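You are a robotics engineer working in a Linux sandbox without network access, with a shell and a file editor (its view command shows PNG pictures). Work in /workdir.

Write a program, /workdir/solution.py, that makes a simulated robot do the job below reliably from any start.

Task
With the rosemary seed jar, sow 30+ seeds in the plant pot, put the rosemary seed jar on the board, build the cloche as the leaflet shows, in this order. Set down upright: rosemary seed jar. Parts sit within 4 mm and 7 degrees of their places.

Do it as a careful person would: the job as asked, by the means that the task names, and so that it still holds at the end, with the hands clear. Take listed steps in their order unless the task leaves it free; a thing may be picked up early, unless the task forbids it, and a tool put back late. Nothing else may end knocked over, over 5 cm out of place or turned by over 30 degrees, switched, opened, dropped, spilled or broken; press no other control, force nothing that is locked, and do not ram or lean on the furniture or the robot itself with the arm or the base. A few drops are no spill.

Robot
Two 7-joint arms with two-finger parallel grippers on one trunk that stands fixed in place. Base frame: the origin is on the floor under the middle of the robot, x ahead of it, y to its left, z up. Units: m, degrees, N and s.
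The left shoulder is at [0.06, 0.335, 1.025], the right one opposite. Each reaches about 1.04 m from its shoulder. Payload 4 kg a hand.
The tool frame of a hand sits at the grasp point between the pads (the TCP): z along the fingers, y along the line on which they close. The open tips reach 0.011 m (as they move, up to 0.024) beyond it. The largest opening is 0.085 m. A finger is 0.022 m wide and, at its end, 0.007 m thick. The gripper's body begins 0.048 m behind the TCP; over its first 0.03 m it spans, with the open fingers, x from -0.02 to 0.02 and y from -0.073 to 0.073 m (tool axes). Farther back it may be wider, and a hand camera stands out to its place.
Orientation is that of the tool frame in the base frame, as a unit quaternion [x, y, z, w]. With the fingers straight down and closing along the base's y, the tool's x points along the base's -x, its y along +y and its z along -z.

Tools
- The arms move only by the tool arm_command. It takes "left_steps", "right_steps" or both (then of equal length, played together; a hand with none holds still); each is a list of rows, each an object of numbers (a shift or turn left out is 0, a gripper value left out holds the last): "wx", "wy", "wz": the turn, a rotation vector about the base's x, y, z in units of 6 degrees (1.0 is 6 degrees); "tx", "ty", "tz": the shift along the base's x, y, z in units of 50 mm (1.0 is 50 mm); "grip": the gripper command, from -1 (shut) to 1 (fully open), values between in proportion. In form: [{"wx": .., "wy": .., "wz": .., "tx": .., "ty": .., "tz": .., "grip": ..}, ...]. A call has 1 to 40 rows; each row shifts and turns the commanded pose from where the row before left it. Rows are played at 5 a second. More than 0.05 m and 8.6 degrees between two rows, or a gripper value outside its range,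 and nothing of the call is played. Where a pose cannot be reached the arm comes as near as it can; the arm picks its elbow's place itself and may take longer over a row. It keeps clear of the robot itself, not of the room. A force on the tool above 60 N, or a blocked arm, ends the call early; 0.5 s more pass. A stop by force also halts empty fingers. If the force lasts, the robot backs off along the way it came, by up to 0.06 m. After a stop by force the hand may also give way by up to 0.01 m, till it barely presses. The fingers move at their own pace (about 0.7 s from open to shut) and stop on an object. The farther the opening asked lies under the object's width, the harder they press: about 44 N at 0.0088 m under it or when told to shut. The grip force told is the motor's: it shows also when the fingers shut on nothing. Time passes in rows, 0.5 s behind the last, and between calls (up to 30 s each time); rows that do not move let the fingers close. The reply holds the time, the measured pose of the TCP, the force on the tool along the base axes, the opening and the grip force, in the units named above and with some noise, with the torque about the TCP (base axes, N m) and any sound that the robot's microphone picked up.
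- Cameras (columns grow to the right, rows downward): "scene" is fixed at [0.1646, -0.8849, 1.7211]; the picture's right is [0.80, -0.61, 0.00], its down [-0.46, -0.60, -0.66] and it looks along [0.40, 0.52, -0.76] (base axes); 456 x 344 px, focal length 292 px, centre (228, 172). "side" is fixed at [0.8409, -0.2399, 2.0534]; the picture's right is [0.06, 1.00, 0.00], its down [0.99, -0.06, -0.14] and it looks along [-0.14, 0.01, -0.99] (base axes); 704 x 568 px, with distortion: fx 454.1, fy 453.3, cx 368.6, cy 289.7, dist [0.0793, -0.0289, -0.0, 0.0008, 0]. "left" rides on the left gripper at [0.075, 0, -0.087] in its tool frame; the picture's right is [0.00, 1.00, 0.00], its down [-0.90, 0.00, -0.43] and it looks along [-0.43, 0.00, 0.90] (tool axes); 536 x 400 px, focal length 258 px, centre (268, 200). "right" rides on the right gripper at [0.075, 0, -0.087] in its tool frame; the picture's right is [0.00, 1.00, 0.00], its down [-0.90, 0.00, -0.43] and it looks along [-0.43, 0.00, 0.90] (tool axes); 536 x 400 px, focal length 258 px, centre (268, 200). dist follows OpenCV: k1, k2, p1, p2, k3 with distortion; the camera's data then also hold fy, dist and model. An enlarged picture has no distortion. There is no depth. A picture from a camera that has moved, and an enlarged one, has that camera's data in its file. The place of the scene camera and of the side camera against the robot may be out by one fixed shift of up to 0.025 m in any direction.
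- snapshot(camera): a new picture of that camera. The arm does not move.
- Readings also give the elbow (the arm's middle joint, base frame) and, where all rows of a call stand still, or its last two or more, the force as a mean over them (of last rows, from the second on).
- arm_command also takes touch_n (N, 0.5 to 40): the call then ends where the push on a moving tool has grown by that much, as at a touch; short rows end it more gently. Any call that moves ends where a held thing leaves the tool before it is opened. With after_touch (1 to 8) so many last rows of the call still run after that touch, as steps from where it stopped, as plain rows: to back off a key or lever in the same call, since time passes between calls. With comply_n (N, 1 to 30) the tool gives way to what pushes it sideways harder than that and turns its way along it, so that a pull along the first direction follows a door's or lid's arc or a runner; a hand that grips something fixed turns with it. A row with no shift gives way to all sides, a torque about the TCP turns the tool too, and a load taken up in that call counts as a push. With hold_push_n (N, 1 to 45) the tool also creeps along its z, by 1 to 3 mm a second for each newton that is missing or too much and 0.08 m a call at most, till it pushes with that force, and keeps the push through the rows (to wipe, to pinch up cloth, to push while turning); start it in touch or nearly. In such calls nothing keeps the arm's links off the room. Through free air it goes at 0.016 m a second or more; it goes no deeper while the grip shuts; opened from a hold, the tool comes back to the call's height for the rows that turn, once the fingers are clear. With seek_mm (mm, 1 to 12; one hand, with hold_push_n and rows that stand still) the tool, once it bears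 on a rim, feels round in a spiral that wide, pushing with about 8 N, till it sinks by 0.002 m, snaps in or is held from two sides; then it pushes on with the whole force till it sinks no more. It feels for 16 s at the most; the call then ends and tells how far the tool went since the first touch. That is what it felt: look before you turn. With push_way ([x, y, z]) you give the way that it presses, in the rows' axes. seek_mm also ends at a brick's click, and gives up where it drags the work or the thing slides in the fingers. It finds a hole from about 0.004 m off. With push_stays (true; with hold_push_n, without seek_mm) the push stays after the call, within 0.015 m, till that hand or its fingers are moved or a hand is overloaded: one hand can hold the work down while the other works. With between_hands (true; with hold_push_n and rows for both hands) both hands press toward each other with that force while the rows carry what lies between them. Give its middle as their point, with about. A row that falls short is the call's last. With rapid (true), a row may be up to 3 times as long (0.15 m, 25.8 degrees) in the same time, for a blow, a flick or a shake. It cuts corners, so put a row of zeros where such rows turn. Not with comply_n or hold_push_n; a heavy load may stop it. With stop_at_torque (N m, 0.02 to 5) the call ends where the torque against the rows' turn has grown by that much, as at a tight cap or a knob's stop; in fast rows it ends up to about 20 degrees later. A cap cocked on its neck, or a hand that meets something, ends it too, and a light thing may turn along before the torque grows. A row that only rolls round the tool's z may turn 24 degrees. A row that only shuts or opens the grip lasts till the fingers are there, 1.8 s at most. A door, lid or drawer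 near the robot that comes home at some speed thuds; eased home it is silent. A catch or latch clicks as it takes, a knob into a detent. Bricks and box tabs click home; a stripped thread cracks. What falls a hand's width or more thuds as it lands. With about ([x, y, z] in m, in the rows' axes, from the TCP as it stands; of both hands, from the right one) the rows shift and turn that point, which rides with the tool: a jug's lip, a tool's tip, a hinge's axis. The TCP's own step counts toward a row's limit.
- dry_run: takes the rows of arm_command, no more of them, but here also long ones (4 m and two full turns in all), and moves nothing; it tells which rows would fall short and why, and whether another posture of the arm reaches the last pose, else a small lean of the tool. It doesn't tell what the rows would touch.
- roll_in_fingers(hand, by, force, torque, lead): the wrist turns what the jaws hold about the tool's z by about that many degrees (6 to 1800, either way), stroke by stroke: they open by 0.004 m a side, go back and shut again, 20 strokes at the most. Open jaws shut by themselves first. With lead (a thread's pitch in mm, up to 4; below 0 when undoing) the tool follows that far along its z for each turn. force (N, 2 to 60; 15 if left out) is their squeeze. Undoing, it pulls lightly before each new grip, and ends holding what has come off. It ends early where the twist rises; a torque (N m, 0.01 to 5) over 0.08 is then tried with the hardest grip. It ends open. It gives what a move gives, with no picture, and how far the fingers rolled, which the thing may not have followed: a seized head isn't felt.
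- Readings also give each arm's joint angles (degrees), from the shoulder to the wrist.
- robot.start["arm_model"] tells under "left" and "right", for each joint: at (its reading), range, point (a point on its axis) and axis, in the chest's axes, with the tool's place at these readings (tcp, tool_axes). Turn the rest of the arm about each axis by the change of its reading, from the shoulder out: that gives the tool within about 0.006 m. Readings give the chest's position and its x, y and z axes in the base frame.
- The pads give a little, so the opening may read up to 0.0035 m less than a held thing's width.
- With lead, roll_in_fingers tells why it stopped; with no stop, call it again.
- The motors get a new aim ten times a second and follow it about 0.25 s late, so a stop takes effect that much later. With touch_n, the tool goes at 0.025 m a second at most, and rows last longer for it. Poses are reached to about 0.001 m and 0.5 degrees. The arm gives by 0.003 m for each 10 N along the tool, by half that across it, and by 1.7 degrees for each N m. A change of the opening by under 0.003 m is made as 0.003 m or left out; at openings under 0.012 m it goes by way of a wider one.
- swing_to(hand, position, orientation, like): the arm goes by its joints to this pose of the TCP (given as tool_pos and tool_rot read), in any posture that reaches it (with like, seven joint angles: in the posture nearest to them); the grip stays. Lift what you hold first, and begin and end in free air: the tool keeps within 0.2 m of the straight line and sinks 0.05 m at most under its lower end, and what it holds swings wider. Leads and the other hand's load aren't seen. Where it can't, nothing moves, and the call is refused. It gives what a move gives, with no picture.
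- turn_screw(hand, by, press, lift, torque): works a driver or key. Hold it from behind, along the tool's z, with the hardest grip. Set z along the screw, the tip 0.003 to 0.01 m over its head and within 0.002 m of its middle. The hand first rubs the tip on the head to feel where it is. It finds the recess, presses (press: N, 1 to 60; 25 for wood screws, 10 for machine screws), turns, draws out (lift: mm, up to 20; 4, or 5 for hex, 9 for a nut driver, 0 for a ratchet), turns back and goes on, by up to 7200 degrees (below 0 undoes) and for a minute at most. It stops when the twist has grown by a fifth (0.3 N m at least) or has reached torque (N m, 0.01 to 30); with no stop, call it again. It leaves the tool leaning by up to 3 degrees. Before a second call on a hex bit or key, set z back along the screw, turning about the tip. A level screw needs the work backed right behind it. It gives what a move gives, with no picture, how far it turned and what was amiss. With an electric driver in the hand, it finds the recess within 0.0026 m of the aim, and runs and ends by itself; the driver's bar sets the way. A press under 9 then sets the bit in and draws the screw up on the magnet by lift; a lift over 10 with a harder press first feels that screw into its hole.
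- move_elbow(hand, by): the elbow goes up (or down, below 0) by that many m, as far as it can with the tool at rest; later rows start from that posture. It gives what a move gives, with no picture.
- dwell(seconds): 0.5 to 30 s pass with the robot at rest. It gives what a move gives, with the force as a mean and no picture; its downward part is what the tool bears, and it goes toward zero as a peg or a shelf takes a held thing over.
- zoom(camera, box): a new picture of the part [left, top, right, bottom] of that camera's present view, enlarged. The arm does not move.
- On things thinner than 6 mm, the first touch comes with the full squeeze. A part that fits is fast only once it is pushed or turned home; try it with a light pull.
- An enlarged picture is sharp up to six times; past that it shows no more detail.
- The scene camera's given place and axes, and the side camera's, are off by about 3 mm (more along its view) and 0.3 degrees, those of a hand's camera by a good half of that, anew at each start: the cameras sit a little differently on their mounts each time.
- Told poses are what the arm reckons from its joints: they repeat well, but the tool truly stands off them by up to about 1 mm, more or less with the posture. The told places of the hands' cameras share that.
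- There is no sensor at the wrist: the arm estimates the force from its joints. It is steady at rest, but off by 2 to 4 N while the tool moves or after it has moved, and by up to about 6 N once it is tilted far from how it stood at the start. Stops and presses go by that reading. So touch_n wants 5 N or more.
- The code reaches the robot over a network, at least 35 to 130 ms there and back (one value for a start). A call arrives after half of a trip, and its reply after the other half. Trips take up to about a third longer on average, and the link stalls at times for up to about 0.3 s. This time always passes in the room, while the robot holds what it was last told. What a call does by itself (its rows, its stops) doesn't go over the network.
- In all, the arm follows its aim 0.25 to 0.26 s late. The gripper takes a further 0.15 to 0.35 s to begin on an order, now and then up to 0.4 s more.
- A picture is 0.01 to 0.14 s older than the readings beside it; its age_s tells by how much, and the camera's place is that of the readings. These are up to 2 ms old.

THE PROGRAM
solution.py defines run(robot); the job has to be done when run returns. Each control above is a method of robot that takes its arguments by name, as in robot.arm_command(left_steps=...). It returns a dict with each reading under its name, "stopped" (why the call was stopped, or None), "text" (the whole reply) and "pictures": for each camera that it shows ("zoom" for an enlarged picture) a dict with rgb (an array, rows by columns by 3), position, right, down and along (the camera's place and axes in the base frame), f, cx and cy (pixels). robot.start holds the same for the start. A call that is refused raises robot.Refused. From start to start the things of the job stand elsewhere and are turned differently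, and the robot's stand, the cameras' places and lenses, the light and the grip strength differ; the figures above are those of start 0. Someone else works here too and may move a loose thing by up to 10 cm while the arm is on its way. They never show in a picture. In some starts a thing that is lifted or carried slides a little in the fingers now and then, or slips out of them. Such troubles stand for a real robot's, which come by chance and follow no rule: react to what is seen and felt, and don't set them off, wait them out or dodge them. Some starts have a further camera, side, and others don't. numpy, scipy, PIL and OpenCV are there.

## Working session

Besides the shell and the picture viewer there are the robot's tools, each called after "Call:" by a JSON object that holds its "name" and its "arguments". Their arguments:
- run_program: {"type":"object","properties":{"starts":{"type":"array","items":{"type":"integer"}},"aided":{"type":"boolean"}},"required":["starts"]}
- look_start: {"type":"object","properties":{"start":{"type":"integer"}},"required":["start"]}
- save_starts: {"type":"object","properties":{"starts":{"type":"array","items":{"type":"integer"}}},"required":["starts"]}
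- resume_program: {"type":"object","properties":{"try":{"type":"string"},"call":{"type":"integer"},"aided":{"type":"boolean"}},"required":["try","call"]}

Start 0 reads:
t: 0.0
left_tool_pos: [0.4302, 0.1639, 1.114]
left_tool_rot: [0.0, 1.0, 0.0, 0.0]
left_wrist_force: [0.0, 0.0, 0.0]
left_moment: [0.0, 0.0, 0.0]
left_width: 0.0851
left_finger_force: 0.0
left_joint angles: [4.0, 14.5, -26.9, 78.9, 6.4, 88.1, 149.6]
left_elbow: [0.163, 0.329, 1.4329]
right_tool_pos: [0.4196, -0.1882, 1.135]
right_tool_rot: [0.0, 1.0, 0.0, 0.0]
right_wrist_force: [0.0, 0.0, 0.0]
right_moment: [0.0, 0.0, 0.0]
right_width: 0.0851
right_finger_force: 0.0
right_joint angles: [-9.0, 13.3, -40.0, 78.2, 8.5, 91.5, 150.0]
right_elbow: [0.1511, -0.351, 1.4351]
chest position: [-0.0002, -0.0001, 1.0248]
chest axes: [[1.0, 0.0, 0.0], [0.0, 1.0, 0.0], [0.0, 0.0, 1.0]]
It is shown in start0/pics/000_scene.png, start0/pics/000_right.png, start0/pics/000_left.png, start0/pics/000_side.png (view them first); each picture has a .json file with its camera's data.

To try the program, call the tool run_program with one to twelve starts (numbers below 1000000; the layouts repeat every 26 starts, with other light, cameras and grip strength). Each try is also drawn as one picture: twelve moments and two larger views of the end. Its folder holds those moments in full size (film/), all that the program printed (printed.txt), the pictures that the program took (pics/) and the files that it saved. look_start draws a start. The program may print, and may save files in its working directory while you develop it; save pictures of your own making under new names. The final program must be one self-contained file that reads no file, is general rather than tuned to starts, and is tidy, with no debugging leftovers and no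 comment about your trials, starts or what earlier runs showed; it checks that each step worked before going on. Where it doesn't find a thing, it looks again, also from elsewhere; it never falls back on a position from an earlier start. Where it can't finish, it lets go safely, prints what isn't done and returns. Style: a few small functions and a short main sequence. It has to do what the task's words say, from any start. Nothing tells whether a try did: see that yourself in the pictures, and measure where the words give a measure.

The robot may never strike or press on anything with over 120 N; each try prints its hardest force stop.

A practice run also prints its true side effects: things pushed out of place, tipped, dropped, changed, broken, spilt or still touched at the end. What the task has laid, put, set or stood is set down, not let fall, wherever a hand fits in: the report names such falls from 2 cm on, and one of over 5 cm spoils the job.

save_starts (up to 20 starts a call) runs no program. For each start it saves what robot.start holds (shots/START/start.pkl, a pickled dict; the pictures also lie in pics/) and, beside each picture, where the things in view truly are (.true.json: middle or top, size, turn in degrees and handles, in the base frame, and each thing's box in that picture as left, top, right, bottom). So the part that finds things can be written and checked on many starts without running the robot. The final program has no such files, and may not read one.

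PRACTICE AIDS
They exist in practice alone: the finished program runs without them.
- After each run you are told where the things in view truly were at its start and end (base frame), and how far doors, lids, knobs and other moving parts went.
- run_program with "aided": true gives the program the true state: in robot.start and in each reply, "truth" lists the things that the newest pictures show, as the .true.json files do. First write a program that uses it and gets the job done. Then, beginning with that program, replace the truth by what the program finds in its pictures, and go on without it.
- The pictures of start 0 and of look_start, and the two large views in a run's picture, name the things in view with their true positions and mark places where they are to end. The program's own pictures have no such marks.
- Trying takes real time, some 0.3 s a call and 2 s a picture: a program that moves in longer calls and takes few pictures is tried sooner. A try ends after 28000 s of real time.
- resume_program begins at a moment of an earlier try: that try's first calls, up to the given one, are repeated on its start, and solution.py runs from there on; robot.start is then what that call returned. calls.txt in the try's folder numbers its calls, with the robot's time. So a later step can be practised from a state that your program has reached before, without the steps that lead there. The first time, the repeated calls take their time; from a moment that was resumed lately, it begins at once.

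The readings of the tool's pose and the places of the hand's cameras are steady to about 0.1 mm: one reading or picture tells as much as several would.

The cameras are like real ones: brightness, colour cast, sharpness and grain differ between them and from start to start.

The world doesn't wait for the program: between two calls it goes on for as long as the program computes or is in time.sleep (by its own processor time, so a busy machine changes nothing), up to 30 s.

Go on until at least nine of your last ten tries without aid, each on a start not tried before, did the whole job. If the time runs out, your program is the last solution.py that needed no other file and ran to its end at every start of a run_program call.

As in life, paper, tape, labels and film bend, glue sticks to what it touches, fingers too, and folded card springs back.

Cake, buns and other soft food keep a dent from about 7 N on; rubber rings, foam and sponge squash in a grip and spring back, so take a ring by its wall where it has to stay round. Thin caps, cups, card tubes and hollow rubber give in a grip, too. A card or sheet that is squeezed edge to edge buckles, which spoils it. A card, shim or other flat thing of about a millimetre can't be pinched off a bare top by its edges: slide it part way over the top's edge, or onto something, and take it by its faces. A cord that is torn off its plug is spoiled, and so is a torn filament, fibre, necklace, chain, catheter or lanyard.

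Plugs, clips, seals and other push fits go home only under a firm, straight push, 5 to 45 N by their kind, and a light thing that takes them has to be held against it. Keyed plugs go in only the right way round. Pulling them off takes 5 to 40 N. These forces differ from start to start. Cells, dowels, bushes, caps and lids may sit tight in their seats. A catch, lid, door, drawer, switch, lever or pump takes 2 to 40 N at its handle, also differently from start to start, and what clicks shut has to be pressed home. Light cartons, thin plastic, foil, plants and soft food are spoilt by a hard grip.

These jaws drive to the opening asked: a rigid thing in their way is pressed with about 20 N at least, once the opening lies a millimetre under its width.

```bash
cd /workdir; ls -laR . | head -60; cat start0/pics/*.json; nproc; free -g; python3 -c "import cv2, scipy, numpy, sys; print(cv2.__version__, scipy.__version__, numpy.__version__, sys.version)"
```

```text
.:
total 16
drwxr-xr-x  4 agent agent 4096 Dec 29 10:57 .
drwxr-xr-x 22 root  root  4096 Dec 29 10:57 ..
drwxr-xr-x  2 agent agent 4096 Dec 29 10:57 pics
drwxr-xr-x  3 agent agent 4096 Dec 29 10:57 start0

./pics:
total 8
drwxr-xr-x 2 agent agent 4096 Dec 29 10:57 .
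drwxr-xr-x 4 agent agent 4096 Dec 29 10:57 ..

./start0:
total 12
drwxr-xr-x 3 agent agent 4096 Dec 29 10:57 .
drwxr-xr-x 4 agent agent 4096 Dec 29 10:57 ..
drwxr-xr-x 2 agent agent 4096 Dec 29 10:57 pics

./start0/pics:
total 1432
drwxr-xr-x 2 agent agent   4096 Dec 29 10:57 .
drwxr-xr-x 3 agent agent   4096 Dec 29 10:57 ..
-rw-r--r-- 1 agent agent    195 Jan  1  1970 000_left.json
-rw-r--r-- 1 agent agent 331316 Jan  1  1970 000_left.png
-rw-r--r-- 1 agent agent    195 Jan  1  1970 000_right.json
-rw-r--r-- 1 agent agent 272793 Jan  1  1970 000_right.png
-rw-r--r-- 1 agent agent    198 Jan  1  1970 000_scene.json
-rw-r--r-- 1 agent agent 273724 Jan  1  1970 000_scene.png
-rw-r--r-- 1 agent agent    272 Jan  1  1970 000_side.json
-rw-r--r-- 1 agent agent 558748 Jan  1  1970 000_side.png
{"position": [0.3547, 0.1652, 1.2014], "right": [0.0002, 1.0, 0.0005], "down": [0.9031, -0.0004, 0.4294], "along": [0.4294, 0.0003, -0.9031], "f": 258.0, "cx": 268.0, "cy": 200.0, "age_s": 0.038}{"position": [0.3437, -0.189, 1.2219], "right": [0.0013, 1.0, 0.0012], "down": [0.9025, -0.0016, 0.4307], "along": [0.4307, 0.0006, -0.9025], "f": 258.0, "cx": 268.0, "cy": 200.0, "age_s": 0.029}{"position": [0.1646, -0.8849, 1.7211], "right": [0.7956, -0.6059, 0.0], "down": [-0.4575, -0.6007, -0.6557], "along": [0.3973, 0.5216, -0.755], "f": 292.2, "cx": 228.0, "cy": 172.0, "age_s": 0.043}{"position": [0.8409, -0.2399, 2.0534], "right": [0.0588, 0.9983, 0.0], "down": [0.9883, -0.0583, -0.1409], "along": [-0.1407, 0.0083, -0.99], "f": 454.1, "cx": 368.6, "cy": 289.7, "fy": 453.3, "dist": [0.0793, -0.0289, -0.0, 0.0008, 0], "model": "radial", "age_s": 0.034}2
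               total        used        free      shared  buff/cache   available
Mem:               3           0           3           0           0           3
Swap:              0           0           0
4.12.0 1.16.1 2.3.5 3.13.15 (main, Aug  5 2026, 12:25:43) [GCC 15.3.0]
```

View /workdir/start0/pics/000_scene.png

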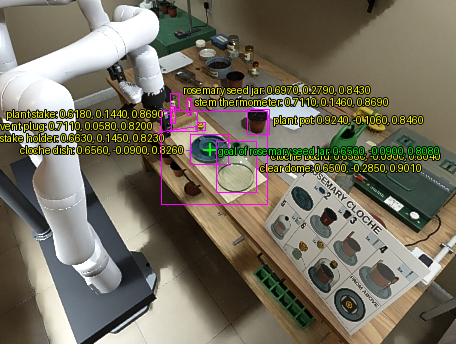

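View /workdir/start0/pics/000_side.png

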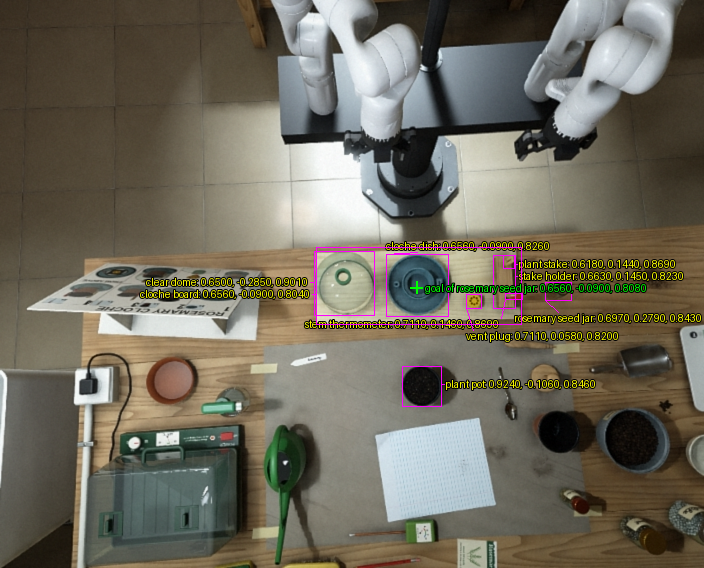

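View /workdir/start0/pics/000_left.png

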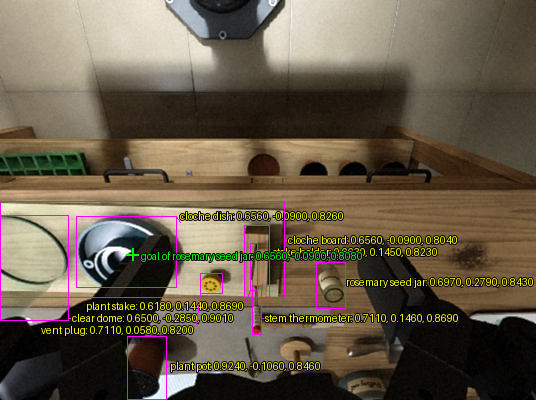

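View /workdir/start0/pics/000_right.png

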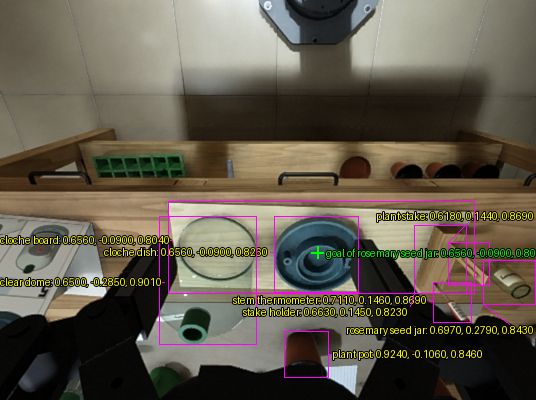

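Call:
{"name": "save_starts", "arguments": {"starts": [0,1,2,3,4,5,6,7,8,9,10,11,12]}}

```text
shots/0: start.pkl, pics/000_scene.true.json, pics/000_right.true.json, pics/000_left.true.json, pics/000_side.true.json
shots/1: start.pkl, pics/000_scene.true.json, pics/000_right.true.json, pics/000_left.true.json, pics/000_side.true.json
shots/2: start.pkl, pics/000_scene.true.json, pics/000_right.true.json, pics/000_left.true.json, pics/000_side.true.json
shots/3: start.pkl, pics/000_scene.true.json, pics/000_right.true.json, pics/000_left.true.json, pics/000_side.true.json
shots/4: start.pkl, pics/000_scene.true.json, pics/000_right.true.json, pics/000_left.true.json, pics/000_side.true.json
shots/5: start.pkl, pics/000_scene.true.json, pics/000_right.true.json, pics/000_left.true.json, pics/000_side.true.json
shots/6: start.pkl, pics/000_scene.true.json, pics/000_right.true.json, pics/000_left.true.json, pics/000_side.true.json
shots/7: start.pkl, pics/000_scene.true.json, pics/000_right.true.json, pics/000_left.true.json, pics/000_side.true.json
shots/8: start.pkl, pics/000_scene.true.json, pics/000_right.true.json, pics/000_left.true.json, pics/000_side.true.json
shots/9: start.pkl, pics/000_scene.true.json, pics/000_right.true.json, pics/000_left.true.json, pics/000_side.true.json
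shots/10: start.pkl, pics/000_scene.true.json, pics/000_right.true.json, pics/000_left.true.json, pics/000_side.true.json
shots/11: start.pkl, pics/000_scene.true.json, pics/000_right.true.json, pics/000_left.true.json, pics/000_side.true.json
shots/12: start.pkl, pics/000_scene.true.json, pics/000_right.true.json, pics/000_left.true.json, pics/000_side.true.json
```

```bash
cd /workdir; ls -R shots/0; cat shots/0/pics/000_side.true.json; echo; python3 -c "
import pickle
d=pickle.load(open('shots/0/start.pkl','rb'))
for k,v in d.items():
    if k!='pictures': print(k, v)
print({k:{kk:(vv.shape if hasattr(vv,'shape') and kk=='rgb' else vv) for kk,vv in v.items()} for k,v in d['pictures'].items()})
"
```

```text
shots/0:
pics
start.pkl

shots/0/pics:
000_left.json
000_left.png
000_left.true.json
000_right.json
000_right.png
000_right.true.json
000_scene.json
000_scene.png
000_scene.true.json
000_side.json
000_side.png
000_side.true.json
{"time_s": 0.0, "things": [{"name": "rosemary seed jar", "centre": [0.697, 0.279, 0.843], "size": [0.04, 0.04, 0.086], "yaw": -76.0, "tilt": 0, "foot_top_z": [0.8, 0.886], "box": [545, 282, 571, 300]}, {"name": "plant pot", "centre": [0.924, -0.106, 0.846], "size": [0.101, 0.101, 0.085], "yaw": 79.0, "tilt": 0, "foot_top_z": [0.803, 0.888], "box": [402, 366, 441, 406]}, {"name": "board", "top": [0.656, -0.09, 0.808], "size": [0.55, 0.19], "yaw": -92.0}, {"name": "cloche dish", "centre": [0.656, -0.09, 0.826], "size": [0.168, 0.168, 0.037], "yaw": -92.0, "tilt": 0, "foot_top_z": [0.808, 0.845], "box": [386, 254, 448, 316]}, {"name": "plant stake", "centre": [0.618, 0.144, 0.869], "size": [0.003, 0.018, 0.115], "yaw": -92.0, "tilt": 2, "foot_top_z": [0.812, 0.927], "box": [503, 255, 514, 268]}, {"name": "stem thermometer", "centre": [0.711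, 0.146, 0.869], "size": [0.014, 0.014, 0.115], "yaw": -92.0, "tilt": 4, "foot_top_z": [0.811, 0.927], "box": [505, 293, 522, 299]}, {"name": "clear dome", "centre": [0.65, -0.285, 0.901], "size": [0.152, 0.152, 0.186], "yaw": -92.0, "tilt": 0, "foot_top_z": [0.808, 0.994], "box": [314, 251, 374, 315]}, {"name": "vent plug", "centre": [0.711, 0.058, 0.82], "size": [0.038, 0.038, 0.025], "yaw": -92.0, "tilt": 0, "foot_top_z": [0.808, 0.833], "box": [466, 294, 481, 308]}, {"name": "stake holder", "centre": [0.663, 0.145, 0.823], "size": [0.04, 0.14, 0.03], "yaw": -92.0, "tilt": 0, "foot_top_z": [0.808, 0.838], "box": [493, 255, 515, 308]}, {"name": "cloche board", "centre": [0.656, -0.09, 0.804], "size": [0.56, 0.2, 0.008], "yaw": -92.0, "tilt": 0, "foot_top_z": [0.8, 0.808], "box": [316, 247, 521, 324]}]}
stopped None
text t: 0.0
left_tool_pos: [0.4302, 0.1639, 1.114]
left_tool_rot: [0.0, 1.0, 0.0, 0.0]
left_wrist_force: [0.0, 0.0, 0.0]
left_moment: [0.0, 0.0, 0.0]
left_width: 0.0851
left_finger_force: 0.0
left_joint angles: [4.0, 14.5, -26.9, 78.9, 6.4, 88.1, 149.6]
left_elbow: [0.163, 0.329, 1.4329]
right_tool_pos: [0.4196, -0.1882, 1.135]
right_tool_rot: [0.0, 1.0, 0.0, 0.0]
right_wrist_force: [0.0, 0.0, 0.0]
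right_moment: [0.0, 0.0, 0.0]
right_width: 0.0851
right_finger_force: 0.0
right_joint angles: [-9.0, 13.3, -40.0, 78.2, 8.5, 91.5, 150.0]
right_elbow: [0.1511, -0.351, 1.4351]
chest position: [-0.0002, -0.0001, 1.0248]
chest axes: [[1.0, 0.0, 0.0], [0.0, 1.0, 0.0], [0.0, 0.0, 1.0]]
t 0.0
left_tool_pos [0.4302, 0.1639, 1.114]
left_tool_rot [0.0, 1.0, 0.0, 0.0]
left_wrist_force [0.0, 0.0, 0.0]
left_moment [0.0, 0.0, 0.0]
left_width 0.0851
left_finger_force 0.0
left_joint angles [4.0, 14.5, -26.9, 78.9, 6.4, 88.1, 149.6]
left_elbow [0.163, 0.329, 1.4329]
right_tool_pos [0.4196, -0.1882, 1.135]
right_tool_rot [0.0, 1.0, 0.0, 0.0]
right_wrist_force [0.0, 0.0, 0.0]
right_moment [0.0, 0.0, 0.0]
right_width 0.0851
right_finger_force 0.0
right_joint angles [-9.0, 13.3, -40.0, 78.2, 8.5, 91.5, 150.0]
right_elbow [0.1511, -0.351, 1.4351]
chest position [-0.0002, -0.0001, 1.0248]
chest axes [[1.0, 0.0, 0.0], [0.0, 1.0, 0.0], [0.0, 0.0, 1.0]]
arm_model {'left': {'at': [4.05, 14.48, -26.86, 78.92, 6.45, 88.13, 149.57], 'range': [[-175.0, 175.0], [-126.0, 126.0], [-175.0, 175.0], [2.0, 145.0], [-175.0, 175.0], [-117.0, 117.0], [-175.0, 175.0]], 'point': [[0.06, 0.33, -0.1284], [0.0604, 0.3354, 0.0], [0.1133, 0.338, 0.2037], [0.1626, 0.3288, 0.4081], [0.3391, 0.218, 0.402], [0.4303, 0.1643, 0.3985], [0.4302, 0.164, 0.2311]], 'axis': [[0.0, 0.0, -1.0], [0.0706, 0.9975, 0.0], [0.2494, -0.0176, 0.9682], [0.4994, 0.859, -0.113], [0.8622, -0.5056, -0.0328], [0.5058, 0.8626, -0.0008], [-0.0005, -0.0006, -1.0]], 'slides': [False, False, False, False, False, False, False], 'tcp': [0.4301, 0.1639, 0.089], 'tool_axes': [[-1.0, -0.0008, 0.0005], [-0.0008, 1.0, -0.0006], [-0.0005, -0.0006, -1.0]]}, 'right': {'at': [-9.01, 13.3, -40.04, 78.19, 8.53, 91.51, 149.97], 'range': [[-175.0, 175.0], [-126.0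, 126.0], [-175.0, 175.0], [2.0, 145.0], [-175.0, 175.0], [-117.0, 117.0], [-175.0, 175.0]], 'point': [[0.06, -0.33, -0.1284], [0.0592, -0.3353, 0.0], [0.106, -0.3492, 0.2047], [0.1506, -0.3513, 0.4104], [0.3278, -0.2416, 0.417], [0.4194, -0.1885, 0.4198], [0.4194, -0.1883, 0.2523]], 'axis': [[0.0, 0.0, 1.0], [0.1566, 0.9877, 0.0], [-0.2272, 0.036, -0.9732], [-0.4984, 0.8542, 0.148], [-0.8654, -0.5003, -0.0268], [-0.5005, 0.8658, -0.0003], [-0.0006, -0.0001, 1.0]], 'slides': [False, False, False, False, False, False, False], 'tcp': [0.4195, -0.1883, 0.1103], 'tool_axes': [[-1.0, 0.0, -0.0006], [0.0, 1.0, 0.0001], [0.0006, 0.0001, -1.0]]}}
{'scene': {'position': array([ 0.1646, -0.8849,  1.7211]), 'right': array([ 0.7956, -0.6059,  0.    ]), 'down': array([-0.4575, -0.6007, -0.6557]), 'along': array([ 0.3973,  0.5216, -0.755 ]), 'f': 292.2, 'cx': 228.0, 'cy': 172.0, 'age_s': 0.043, 'rgb': (344, 456, 3)}, 'right': {'position': array([ 0.3437, -0.189 ,  1.2219]), 'right': array([0.0013, 1.    , 0.0012]), 'down': array([ 0.9025, -0.0016,  0.4307]), 'along': array([ 4.307e-01,  6.000e-04, -9.025e-01]), 'f': 258.0, 'cx': 268.0, 'cy': 200.0, 'age_s': 0.029, 'rgb': (400, 536, 3)}, 'left': {'position': array([0.3547, 0.1652, 1.2014]), 'right': array([2.e-04, 1.e+00, 5.e-04]), 'down': array([ 9.031e-01, -4.000e-04,  4.294e-01]), 'along': array([ 4.294e-01,  3.000e-04, -9.031e-01]), 'f': 258.0, 'cx': 268.0, 'cy': 200.0, 'age_s': 0.038, 'rgb': (400, 536, 3)}, 'side': {'position': array([ 0.8409, -0.2399,  2.0534]), 'right': array([0.0588, 0.9983, 0.    ]), 'down': array([ 0.9883, -0.0583, -0.1409]), 'along': array([-0.1407,  0.0083, -0.99  ]), 'f': 454.1, 'cx': 368.6, 'cy': 289.7, 'fy': 453.3, 'dist': array([ 0.0793, -0.0289, -0.    ,  0.0008,  0.    ]), 'model': 'radial', 'age_s':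 0.034, 'rgb': (568, 704, 3)}}
```

Call:
{"name": "save_starts", "arguments": {"starts": [13,14,15,16,17,18,19,20,21,22,23,24,25]}}

```text
shots/13: start.pkl, pics/000_scene.true.json, pics/000_right.true.json, pics/000_left.true.json, pics/000_side.true.json
shots/14: start.pkl, pics/000_scene.true.json, pics/000_right.true.json, pics/000_left.true.json, pics/000_side.true.json
shots/15: start.pkl, pics/000_scene.true.json, pics/000_right.true.json, pics/000_left.true.json, pics/000_side.true.json
shots/16: start.pkl, pics/000_scene.true.json, pics/000_right.true.json, pics/000_left.true.json, pics/000_side.true.json
shots/17: start.pkl, pics/000_scene.true.json, pics/000_right.true.json, pics/000_left.true.json, pics/000_side.true.json
shots/18: start.pkl, pics/000_scene.true.json, pics/000_right.true.json, pics/000_left.true.json, pics/000_side.true.json
shots/19: start.pkl, pics/000_scene.true.json, pics/000_right.true.json, pics/000_left.true.json, pics/000_side.true.json
shots/20: start.pkl, pics/000_scene.true.json, pics/000_right.true.json, pics/000_left.true.json, pics/000_side.true.json
shots/21: start.pkl, pics/000_scene.true.json, pics/000_right.true.json, pics/000_left.true.json, pics/000_side.true.json
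shots/22: start.pkl, pics/000_scene.true.json, pics/000_right.true.json, pics/000_left.true.json, pics/000_side.true.json
shots/23: start.pkl, pics/000_scene.true.json, pics/000_right.true.json, pics/000_left.true.json, pics/000_side.true.json
shots/24: start.pkl, pics/000_scene.true.json, pics/000_right.true.json, pics/000_left.true.json, pics/000_side.true.json
shots/25: start.pkl, pics/000_scene.true.json, pics/000_right.true.json, pics/000_left.true.json, pics/000_side.true.json
```

```bash
cd /workdir; cat > tools_list.py <<'E'
import json,pickle,glob,os
for s in range(26):
    T={}
    for f in glob.glob(f'shots/{s}/pics/*.true.json'):
        for t in json.load(open(f))['things']: T[t['name']]=t
    d=pickle.load(open(f'shots/{s}/start.pkl','rb'))
    print('==',s,list(d['pictures']),d['chest position'], 'L',d['left_tool_pos'],'R',d['right_tool_pos'], 'scene',d['pictures']['scene']['position'],d['pictures']['scene']['rgb'].shape, d['pictures']['left']['f'])
    for n,t in T.items():
        if n in('board',): continue
        print('   ',n,t.get('centre'),t['size'],t['yaw'],t.get('tilt'),t.get('foot_top_z'))
E
python3 tools_list.py | head -140
```

```text
== 0 ['scene', 'right', 'left', 'side'] [-0.0002, -0.0001, 1.0248] L [0.4302, 0.1639, 1.114] R [0.4196, -0.1882, 1.135] scene [ 0.1646 -0.8849  1.7211] (344, 456, 3) 258.0
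    rosemary seed jar [0.697, 0.279, 0.843] [0.04, 0.04, 0.086] -76.0 0 [0.8, 0.886]
    plant pot [0.924, -0.106, 0.846] [0.101, 0.101, 0.085] 79.0 0 [0.803, 0.888]
    cloche dish [0.656, -0.09, 0.826] [0.168, 0.168, 0.037] -92.0 0 [0.808, 0.845]
    plant stake [0.618, 0.144, 0.869] [0.003, 0.018, 0.115] -92.0 2 [0.812, 0.927]
    stem thermometer [0.711, 0.146, 0.869] [0.014, 0.014, 0.115] -92.0 4 [0.811, 0.927]
    clear dome [0.65, -0.285, 0.901] [0.152, 0.152, 0.186] -92.0 0 [0.808, 0.994]
    vent plug [0.711, 0.058, 0.82] [0.038, 0.038, 0.025] -92.0 0 [0.808, 0.833]
    stake holder [0.663, 0.145, 0.823] [0.04, 0.14, 0.03] -92.0 0 [0.808, 0.838]
    cloche board [0.656, -0.09, 0.804] [0.56, 0.2, 0.008] -92.0 0 [0.8, 0.808]
== 1 ['scene', 'right', 'left', 'side'] [-0.0001, 0.0001, 1.0248] L [0.4122, 0.2035, 1.1275] R [0.3578, -0.1163, 1.1712] scene [ 0.0583 -0.7756  1.5462] (344, 456, 3) 258.0
    rosemary seed jar [0.695, 0.283, 0.843] [0.04, 0.04, 0.086] -87.0 0 [0.8, 0.886]
    plant pot [0.911, 0.024, 0.846] [0.101, 0.101, 0.085] 121.0 0 [0.803, 0.888]
    cloche dish [0.668, -0.042, 0.826] [0.168, 0.168, 0.037] -89.0 0 [0.808, 0.845]
    plant stake [0.621, 0.19, 0.869] [0.003, 0.018, 0.115] -89.0 2 [0.812, 0.927]
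    stem thermometer [0.714, 0.196, 0.869] [0.014, 0.014, 0.115] -89.0 4 [0.811, 0.927]
    clear dome [0.67, -0.237, 0.901] [0.152, 0.152, 0.186] -89.0 0 [0.808, 0.994]
    vent plug [0.717, 0.108, 0.82] [0.038, 0.038, 0.025] -89.0 0 [0.808, 0.833]
    stake holder [0.666, 0.193, 0.823] [0.04, 0.14, 0.03] -89.0 0 [0.808, 0.838]
== 2 ['scene', 'right', 'left', 'side'] [-0.0002, -0.0001, 1.0246] L [0.4304, 0.1598, 1.0951] R [0.3194, -0.5618, 1.1154] scene [ 1.1001 -0.7868  1.7695] (344, 456, 3) 258.0
    rosemary seed jar [0.68, 0.309, 0.843] [0.04, 0.04, 0.086] -92.0 0 [0.8, 0.886]
    plant pot [0.893, -0.04, 0.846] [0.101, 0.101, 0.085] 154.0 0 [0.803, 0.888]
    cloche dish [0.665, -0.085, 0.828] [0.168, 0.168, 0.037] 95.0 1 [0.808, 0.848]
    plant stake [0.73, -0.318, 0.872] [0.003, 0.018, 0.115] 95.0 3 [0.815, 0.93]
    stem thermometer [0.637, -0.325, 0.871] [0.014, 0.014, 0.115] 95.0 5 [0.813, 0.929]
    clear dome [0.647, 0.109, 0.903] [0.152, 0.152, 0.186] 95.0 1 [0.808, 0.997]
    vent plug [0.628, -0.239, 0.822] [0.038, 0.038, 0.025] 95.0 1 [0.809, 0.835]
    cloche leaflet [0.596, -0.654, 0.933] [0.42, 0.193, 0.265] -91.0 0 [0.8, 1.065]
    cloche board [0.665, -0.085, 0.806] [0.56, 0.2, 0.008] 95.0 1 [0.8, 0.812]
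== 3 ['scene', 'right', 'left', 'side'] [-0.0001, 0.0001, 1.0246] L [0.3902, 0.2426, 1.1627] R [0.4544, -0.072, 1.0875] scene [ 1.0794 -0.7363  1.641 ] (344, 456, 3) 258.0
    rosemary seed jar [0.65, 0.39, 0.843] [0.04, 0.04, 0.086] -87.0 0 [0.8, 0.886]
    plant pot [0.877, -0.103, 0.846] [0.101, 0.101, 0.085] -118.0 0 [0.803, 0.888]
    cloche dish [0.616, 0.029, 0.826] [0.168, 0.168, 0.037] -91.0 0 [0.808, 0.845]
    plant stake [0.577, 0.263, 0.869] [0.003, 0.018, 0.115] -91.0 2 [0.812, 0.927]
    stem thermometer [0.67, 0.265, 0.869] [0.014, 0.014, 0.115] -91.0 4 [0.811, 0.927]
    clear dome [0.612, -0.166, 0.901] [0.152, 0.152, 0.186] -91.0 0 [0.808, 0.994]
    vent plug [0.67, 0.178, 0.82] [0.038, 0.038, 0.025] -91.0 0 [0.808, 0.833]
    cloche board [0.616, 0.029, 0.804] [0.56, 0.2, 0.008] -91.0 0 [0.8, 0.808]
    stake holder [0.622, 0.264, 0.823] [0.04, 0.14, 0.03] -91.0 0 [0.808, 0.838]
== 4 ['scene', 'right', 'left', 'side'] [0.0001, 0.0001, 1.0249] L [0.4314, 0.1583, 1.132] R [0.324, -0.5583, 1.1207] scene [ 1.114  -0.7686  1.7467] (344, 456, 3) 258.0
    rosemary seed jar [0.681, 0.269, 0.843] [0.04, 0.04, 0.086] -84.0 0 [0.8, 0.886]
    plant pot [0.86, -0.174, 0.846] [0.101, 0.101, 0.085] -76.0 0 [0.803, 0.888]
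    cloche dish [0.617, -0.075, 0.826] [0.168, 0.168, 0.037] -90.0 0 [0.808, 0.845]
    plant stake [0.571, 0.158, 0.869] [0.003, 0.018, 0.115] -90.0 2 [0.812, 0.927]
    stem thermometer [0.664, 0.163, 0.869] [0.014, 0.014, 0.115] -90.0 4 [0.811, 0.927]
    clear dome [0.618, -0.27, 0.901] [0.152, 0.152, 0.186] -90.0 0 [0.808, 0.994]
    vent plug [0.666, 0.075, 0.82] [0.038, 0.038, 0.025] -90.0 0 [0.808, 0.833]
    stake holder [0.616, 0.16, 0.823] [0.04, 0.14, 0.03] -90.0 0 [0.808, 0.838]
    cloche leaflet [0.603, -0.642, 0.933] [0.42, 0.193, 0.265] -92.0 0 [0.8, 1.065]
    cloche board [0.617, -0.075, 0.804] [0.56, 0.2, 0.008] -90.0 0 [0.8, 0.808]
== 5 ['scene', 'right', 'left', 'side'] [-0.0003, -0.0001, 1.0249] L [0.3783, 0.2617, 1.1407] R [0.431, -0.1601, 1.1265] scene [ 1.2765 -0.9168  1.5119] (344, 456, 3) 258.0
    rosemary seed jar [0.673, 0.323, 0.843] [0.04, 0.04, 0.086] -82.0 0 [0.8, 0.886]
    plant pot [0.883, -0.199, 0.846] [0.101, 0.101, 0.085] 139.0 0 [0.803, 0.888]
    cloche dish [0.653, -0.031, 0.826] [0.168, 0.168, 0.037] -91.0 0 [0.808, 0.845]
    plant stake [0.613, 0.202, 0.869] [0.003, 0.018, 0.115] -91.0 2 [0.812, 0.927]
    stem thermometer [0.705, 0.205, 0.869] [0.014, 0.014, 0.115] -91.0 4 [0.811, 0.927]
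    clear dome [0.649, -0.226, 0.901] [0.152, 0.152, 0.186] -91.0 0 [0.808, 0.994]
    vent plug [0.706, 0.118, 0.82] [0.038, 0.038, 0.025] -91.0 0 [0.808, 0.833]
    cloche board [0.653, -0.031, 0.804] [0.56, 0.2, 0.008] -91.0 0 [0.8, 0.808]
    stake holder [0.658, 0.204, 0.823] [0.04, 0.14, 0.03] -91.0 0 [0.808, 0.838]
== 6 ['scene', 'right', 'left', 'side'] [0.0, 0.0001, 1.0248] L [0.2876, 0.5937, 1.0732] R [0.3576, -0.117, 1.1651] scene [-0.0044 -0.8535  1.6702] (344, 456, 3) 258.0
    rosemary seed jar [0.628, 0.308, 0.843] [0.04, 0.04, 0.086] -78.0 0 [0.8, 0.886]
    plant pot [0.841, -0.066, 0.846] [0.101, 0.101, 0.085] -82.0 0 [0.803, 0.888]
    cloche dish [0.612, -0.05, 0.826] [0.168, 0.168, 0.037] -90.0 0 [0.808, 0.845]
    plant stake [0.565, 0.183, 0.869] [0.003, 0.018, 0.115] -90.0 2 [0.812, 0.927]
    stem thermometer [0.657, 0.188, 0.869] [0.014, 0.014, 0.115] -89.0 4 [0.811, 0.927]
    clear dome [0.613, -0.245, 0.901] [0.152, 0.152, 0.186] -90.0 0 [0.808, 0.994]
    vent plug [0.66, 0.101, 0.82] [0.038, 0.038, 0.025] -90.0 0 [0.808, 0.833]
    cloche board [0.612, -0.05, 0.804] [0.56, 0.2, 0.008] -90.0 0 [0.8, 0.808]
== 7 ['scene', 'right', 'left', 'side'] [-0.0, -0.0, 1.0247] L [0.4077, 0.2127, 1.1409] R [0.4284, -0.168, 1.0906] scene [ 1.1011 -0.9522  1.5481] (344, 456, 3) 258.0
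    rosemary seed jar [0.605, 0.307, 0.843] [0.04, 0.04, 0.086] -77.0 0 [0.8, 0.886]
    plant pot [0.84, -0.025, 0.846] [0.101, 0.101, 0.085] 120.0 0 [0.803, 0.888]
    cloche dish [0.559, -0.049, 0.826] [0.168, 0.168, 0.037] -89.0 0 [0.808, 0.845]
    plant stake [0.51, 0.183, 0.869] [0.003, 0.018, 0.115] -89.0 2 [0.812, 0.927]
    stem thermometer [0.603, 0.189, 0.869] [0.014, 0.014, 0.115] -89.0 4 [0.811, 0.927]
    clear dome [0.563, -0.244, 0.901] [0.152, 0.152, 0.186] -89.0 0 [0.808, 0.994]
    vent plug [0.607, 0.102, 0.82] [0.038, 0.038, 0.025] -89.0 0 [0.808, 0.833]
    cloche board [0.559, -0.049, 0.804] [0.56, 0.2, 0.008] -89.0 0 [0.8, 0.808]
    stake holder [0.555, 0.186, 0.823] [0.04, 0.14, 0.03] -89.0 0 [0.808, 0.838]
== 8 ['scene', 'right', 'left', 'side'] [0.0, -0.0, 1.0247] L [0.4138, 0.2024, 1.1692] R [0.4424, -0.6103, 1.0425] scene [ 1.1311 -0.5949  1.8053] (344, 456, 3) 258.0
    rosemary seed jar [0.658, 0.361, 0.843] [0.04, 0.04, 0.086] -92.0 0 [0.8, 0.886]
    plant pot [0.835, -0.105, 0.846] [0.101, 0.101, 0.085] 168.0 0 [0.803, 0.888]
    cloche dish [0.622, -0.044, 0.826] [0.168, 0.168, 0.037] -92.0 0 [0.808, 0.845]
    plant stake [0.583, 0.19, 0.869] [0.003, 0.018, 0.115] -92.0 2 [0.812, 0.927]
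    stem thermometer [0.676, 0.192, 0.869] [0.014, 0.014, 0.115] -92.0 4 [0.811, 0.927]
    clear dome [0.616, -0.239, 0.901] [0.152, 0.152, 0.186] -92.0 0 [0.808, 0.994]
    vent plug [0.676, 0.105, 0.82] [0.038, 0.038, 0.025] -92.0 0 [0.808, 0.833]
    cloche leaflet [0.622, -0.56, 0.933] [0.42, 0.193, 0.265] -85.0 0 [0.8, 1.065]
    stake holder [0.628, 0.191, 0.823] [0.04, 0.14, 0.03] -92.0 0 [0.808, 0.838]Traceback (most recent call last):
  File "/workdir/tools_list.py", line 10, in <module>
    print('   ',n,t.get('centre'),t['size'],t['yaw'],t.get('tilt'),t.get('foot_top_z'))
                                  ~^^^^^^^^
KeyError: 'size'
```

```bash
cd /workdir; cat > tools_list.py <<'E'
import json,pickle,glob,os
import numpy as np
for s in range(26):
    T={}
    for f in glob.glob(f'shots/{s}/pics/*.true.json'):
        for t in json.load(open(f))['things']: T[t['name']]=t
    d=pickle.load(open(f'shots/{s}/start.pkl','rb'))
    g=lambda n:(T[n].get('centre',[0,0])[:2], T[n].get('yaw')) if n in T else None
    print(s,'jar',g('rosemary seed jar'),'pot',g('plant pot'),'dish',g('cloche dish'),T['cloche dish'].get('foot_top_z'),'leaf',g('cloche leaflet'),'L',np.round(d['left_tool_pos'],2).tolist(),'R',np.round(d['right_tool_pos'],2).tolist(), 'sc',np.round(d['pictures']['scene']['position'],2).tolist(), np.round(d['pictures']['side']['position'],2).tolist() if 'side' in d['pictures'] else None)
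    for n,t in T.items():
        if 'size' not in t: print('     ',t)
E
python3 tools_list.py
```

```text
0 jar ([0.697, 0.279], -76.0) pot ([0.924, -0.106], 79.0) dish ([0.656, -0.09], -92.0) [0.808, 0.845] leaf None L [0.43, 0.16, 1.11] R [0.42, -0.19, 1.14] sc [0.16, -0.88, 1.72] [0.84, -0.24, 2.05]
1 jar ([0.695, 0.283], -87.0) pot ([0.911, 0.024], 121.0) dish ([0.668, -0.042], -89.0) [0.808, 0.845] leaf None L [0.41, 0.2, 1.13] R [0.36, -0.12, 1.17] sc [0.06, -0.78, 1.55] [0.8, -0.2, 1.98]
2 jar ([0.68, 0.309], -92.0) pot ([0.893, -0.04], 154.0) dish ([0.665, -0.085], 95.0) [0.808, 0.848] leaf ([0.596, -0.654], -91.0) L [0.43, 0.16, 1.1] R [0.32, -0.56, 1.12] sc [1.1, -0.79, 1.77] [0.65, -0.15, 2.04]
3 jar ([0.65, 0.39], -87.0) pot ([0.877, -0.103], -118.0) dish ([0.616, 0.029], -91.0) [0.808, 0.845] leaf None L [0.39, 0.24, 1.16] R [0.45, -0.07, 1.09] sc [1.08, -0.74, 1.64] [0.93, -0.04, 2.31]
4 jar ([0.681, 0.269], -84.0) pot ([0.86, -0.174], -76.0) dish ([0.617, -0.075], -90.0) [0.808, 0.845] leaf ([0.603, -0.642], -92.0) L [0.43, 0.16, 1.13] R [0.32, -0.56, 1.12] sc [1.11, -0.77, 1.75] [0.75, -0.24, 2.02]
5 jar ([0.673, 0.323], -82.0) pot ([0.883, -0.199], 139.0) dish ([0.653, -0.031], -91.0) [0.808, 0.845] leaf None L [0.38, 0.26, 1.14] R [0.43, -0.16, 1.13] sc [1.28, -0.92, 1.51] [0.68, -0.31, 2.05]
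6 jar ([0.628, 0.308], -78.0) pot ([0.841, -0.066], -82.0) dish ([0.612, -0.05], -90.0) [0.808, 0.845] leaf None L [0.29, 0.59, 1.07] R [0.36, -0.12, 1.17] sc [-0.0, -0.85, 1.67] [0.74, -0.12, 2.16]
7 jar ([0.605, 0.307], -77.0) pot ([0.84, -0.025], 120.0) dish ([0.559, -0.049], -89.0) [0.808, 0.845] leaf None L [0.41, 0.21, 1.14] R [0.43, -0.17, 1.09] sc [1.1, -0.95, 1.55] [0.43, -0.11, 1.98]
8 jar ([0.658, 0.361], -92.0) pot ([0.835, -0.105], 168.0) dish ([0.622, -0.044], -92.0) [0.808, 0.845] leaf ([0.622, -0.56], -85.0) L [0.41, 0.2, 1.17] R [0.44, -0.61, 1.04] sc [1.13, -0.59, 1.81] [0.52, -0.18, 2.02]
      {'name': 'cloth drawer', 'centre': [0.671, -0.53, 0.689], 'handles': [[0.478, -0.53, 0.71]], 'moves': 'slides', 'axis': [-1.0, 0.0, 0.0], 'now': 0.0, 'shut_open': [0.0, 0.3]}
9 jar ([0.669, 0.338], -96.0) pot ([0.851, -0.023], 71.0) dish ([0.626, -0.018], -90.0) [0.808, 0.845] leaf None L [0.48, 0.26, 1.07] R [0.43, -0.15, 1.12] sc [1.16, -0.67, 1.73] [0.45, -0.25, 1.98]
10 jar ([0.641, 0.372], -77.0) pot ([0.875, -0.016], -42.0) dish ([0.633, -0.036], -90.0) [0.808, 0.845] leaf None L [0.44, 0.32, 1.08] R [0.43, -0.15, 1.15] sc [0.9, 0.57, 1.7] [-0.01, -0.99, 1.22]
11 jar ([0.578, 0.326], -78.0) pot ([0.856, 0.03], -174.0) dish ([0.575, -0.032], -89.0) [0.808, 0.845] leaf None L [0.48, 0.26, 1.06] R [0.44, -0.13, 1.08] sc [1.16, -0.92, 1.58] [0.55, -0.15, 2.01]
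      {'name': 'label drawer', 'centre': [0.621, -0.05, 0.689], 'handles': [[0.428, -0.05, 0.71]], 'moves': 'slides', 'axis': [-1.0, 0.0, 0.0], 'now': 0.0, 'shut_open': [0.0, 0.3], 'box': [32, 93, 113, 101]}
12 jar ([0.584, 0.381], -92.0) pot ([0.786, -0.075], -175.0) dish ([0.563, 0.021], 89.0) [0.808, 0.845] leaf None L [0.47, 0.27, 1.07] R [0.36, -0.11, 1.16] sc [0.86, 0.44, 1.82] [-0.73, -1.37, 1.42]
13 jar ([0.669, 0.433], -89.0) pot ([0.948, 0.147], 90.0) dish ([0.67, 0.033], -88.0) [0.808, 0.845] leaf ([0.662, -0.494], -87.0) L [0.43, 0.34, 1.13] R [0.47, -0.57, 1.04] sc [1.25, -0.61, 1.69] [0.83, -0.09, 2.0]
      {'name': 'cloth drawer', 'centre': [0.721, -0.48, 0.689], 'handles': [[0.528, -0.48, 0.71]], 'moves': 'slides', 'axis': [-1.0, 0.0, 0.0], 'now': 0.0, 'shut_open': [0.0, 0.3], 'box': [0, 175, 15, 180]}
14 jar ([0.701, 0.389], -82.0) pot ([0.978, 0.019], -180.0) dish ([0.673, 0.038], -92.0) [0.808, 0.845] leaf None L [0.38, 0.25, 1.13] R [0.45, -0.07, 1.11] sc [1.13, 0.28, 1.82] [1.04, -1.02, 1.35]
15 jar ([0.597, 0.304], -80.0) pot ([0.814, -0.128], 147.0) dish ([0.566, -0.055], -90.0) [0.808, 0.845] leaf None L [0.41, 0.2, 1.15] R [0.36, -0.1, 1.15] sc [0.66, 0.43, 1.79] [-0.15, -1.33, 1.55]
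16 jar ([0.615, 0.3], -86.0) pot ([0.874, -0.203], -116.0) dish ([0.614, -0.087], -94.0) [0.808, 0.845] leaf ([0.602, -0.627], -88.0) L [0.35, 0.15, 1.16] R [0.33, -0.56, 1.16] sc [1.18, -0.7, 1.71] [0.92, 0.07, 1.93]
17 jar ([0.626, 0.253], -86.0) pot ([0.791, -0.174], 148.0) dish ([0.562, -0.096], -91.0) [0.808, 0.845] leaf None L [0.43, 0.17, 1.08] R [0.36, -0.11, 1.15] sc [1.18, -1.37, 1.65] [0.49, -0.22, 2.03]
18 jar ([0.706, 0.379], -95.0) pot ([0.898, 0.094], 78.0) dish ([0.66, 0.016], -90.0) [0.808, 0.845] leaf None L [0.47, 0.27, 1.07] R [0.44, -0.13, 1.13] sc [1.28, -0.74, 1.55] [-0.12, -0.99, 1.74]
19 jar ([0.648, 0.411], -83.0) pot ([0.89, -0.119], 83.0) dish ([0.623, 0.007], -92.0) [0.808, 0.845] leaf None L [0.41, 0.35, 1.1] R [0.45, -0.1, 1.08] sc [1.15, -0.81, 1.66] [0.63, -0.05, 2.04]
20 jar ([0.666, 0.415], -79.0) pot ([0.909, 0.007], 99.0) dish ([0.665, 0.063], -86.0) [0.808, 0.845] leaf None L [0.41, 0.36, 1.12] R [0.45, -0.1, 1.1] sc [0.84, -0.68, 1.81] [-0.11, -1.11, 1.48]
21 jar ([0.651, 0.405], -90.0) pot ([0.882, -0.076], -137.0) dish ([0.617, 0.039], 87.0) [0.808, 0.845] leaf None L [0.44, 0.32, 1.06] R [0.44, -0.12, 1.12] sc [0.96, 0.63, 2.11] [0.1, -0.67, 1.62]
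22 jar ([0.585, 0.297], -85.0) pot ([0.781, -0.086], -79.0) dish ([0.56, -0.089], -88.0) [0.808, 0.845] leaf None L [0.48, 0.26, 1.08] R [0.36, -0.11, 1.17] sc [1.14, -1.25, 1.7] [0.53, -0.28, 2.0]
23 jar ([0.661, 0.225], -88.0) pot ([0.828, -0.019], -112.0) dish ([0.609, -0.117], -91.0) [0.808, 0.845] leaf None L [0.44, 0.13, 1.13] R [0.43, -0.16, 1.12] sc [1.2, -0.96, 1.58] [0.66, -0.2, 2.01]
24 jar ([0.662, 0.254], -90.0) pot ([0.936, -0.185], 101.0) dish ([0.613, -0.103], -90.0) [0.808, 0.845] leaf None L [0.41, 0.21, 1.14] R [0.42, -0.2, 1.09] sc [1.09, -1.04, 1.55] [0.56, -0.26, 2.01]
25 jar ([0.733, 0.283], -94.0) pot ([0.899, -0.053], 93.0) dish ([0.653, -0.102], 95.0) [0.808, 0.845] leaf ([0.672, -0.708], -86.0) L [0.42, 0.19, 1.16] R [0.31, -0.57, 1.09] sc [1.3, -1.22, 1.88] [0.71, 0.05, 2.05]
```

```bash
cd /workdir; mkdir -p w; cat > mont.py <<'E'
import sys,cv2,numpy as np
def mont(files,out,cols=3,w=None,labels=None):
    ims=[cv2.imread(f) if isinstance(f,str) else f for f in files]
    if w: ims=[cv2.resize(i,(w,int(i.shape[0]*w/i.shape[1])),interpolation=cv2.INTER_AREA if w<i.shape[1] else cv2.INTER_CUBIC) for i in ims]
    H=max(i.shape[0] for i in ims);W=max(i.shape[1] for i in ims)
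    rows=(len(ims)+cols-1)//cols
    M=np.zeros((rows*H,cols*W,3),np.uint8)
    for k,i in enumerate(ims):
        r,c=divmod(k,cols);M[r*H:r*H+i.shape[0],c*W:c*W+i.shape[1]]=i
        if labels: cv2.putText(M,str(labels[k]),(c*W+4,r*H+16),0,0.55,(0,255,255),2)
    cv2.imwrite(out,M)
if __name__=='__main__':
    out=sys.argv[1];cols=int(sys.argv[2]);w=int(sys.argv[3]) or None
    fs=sys.argv[4:]
    mont(fs,out,cols,w,[f.split('/')[-1][:-4] if 'shots' not in f else f.split('/')[1] for f in fs])
E
python3 mont.py w/a.png 4 0 $(for s in 1 2 3 6 8 10 12 13 14 15 21 25; do echo shots/$s/pics/000_scene.png; done)
```

```text
(no output)
```

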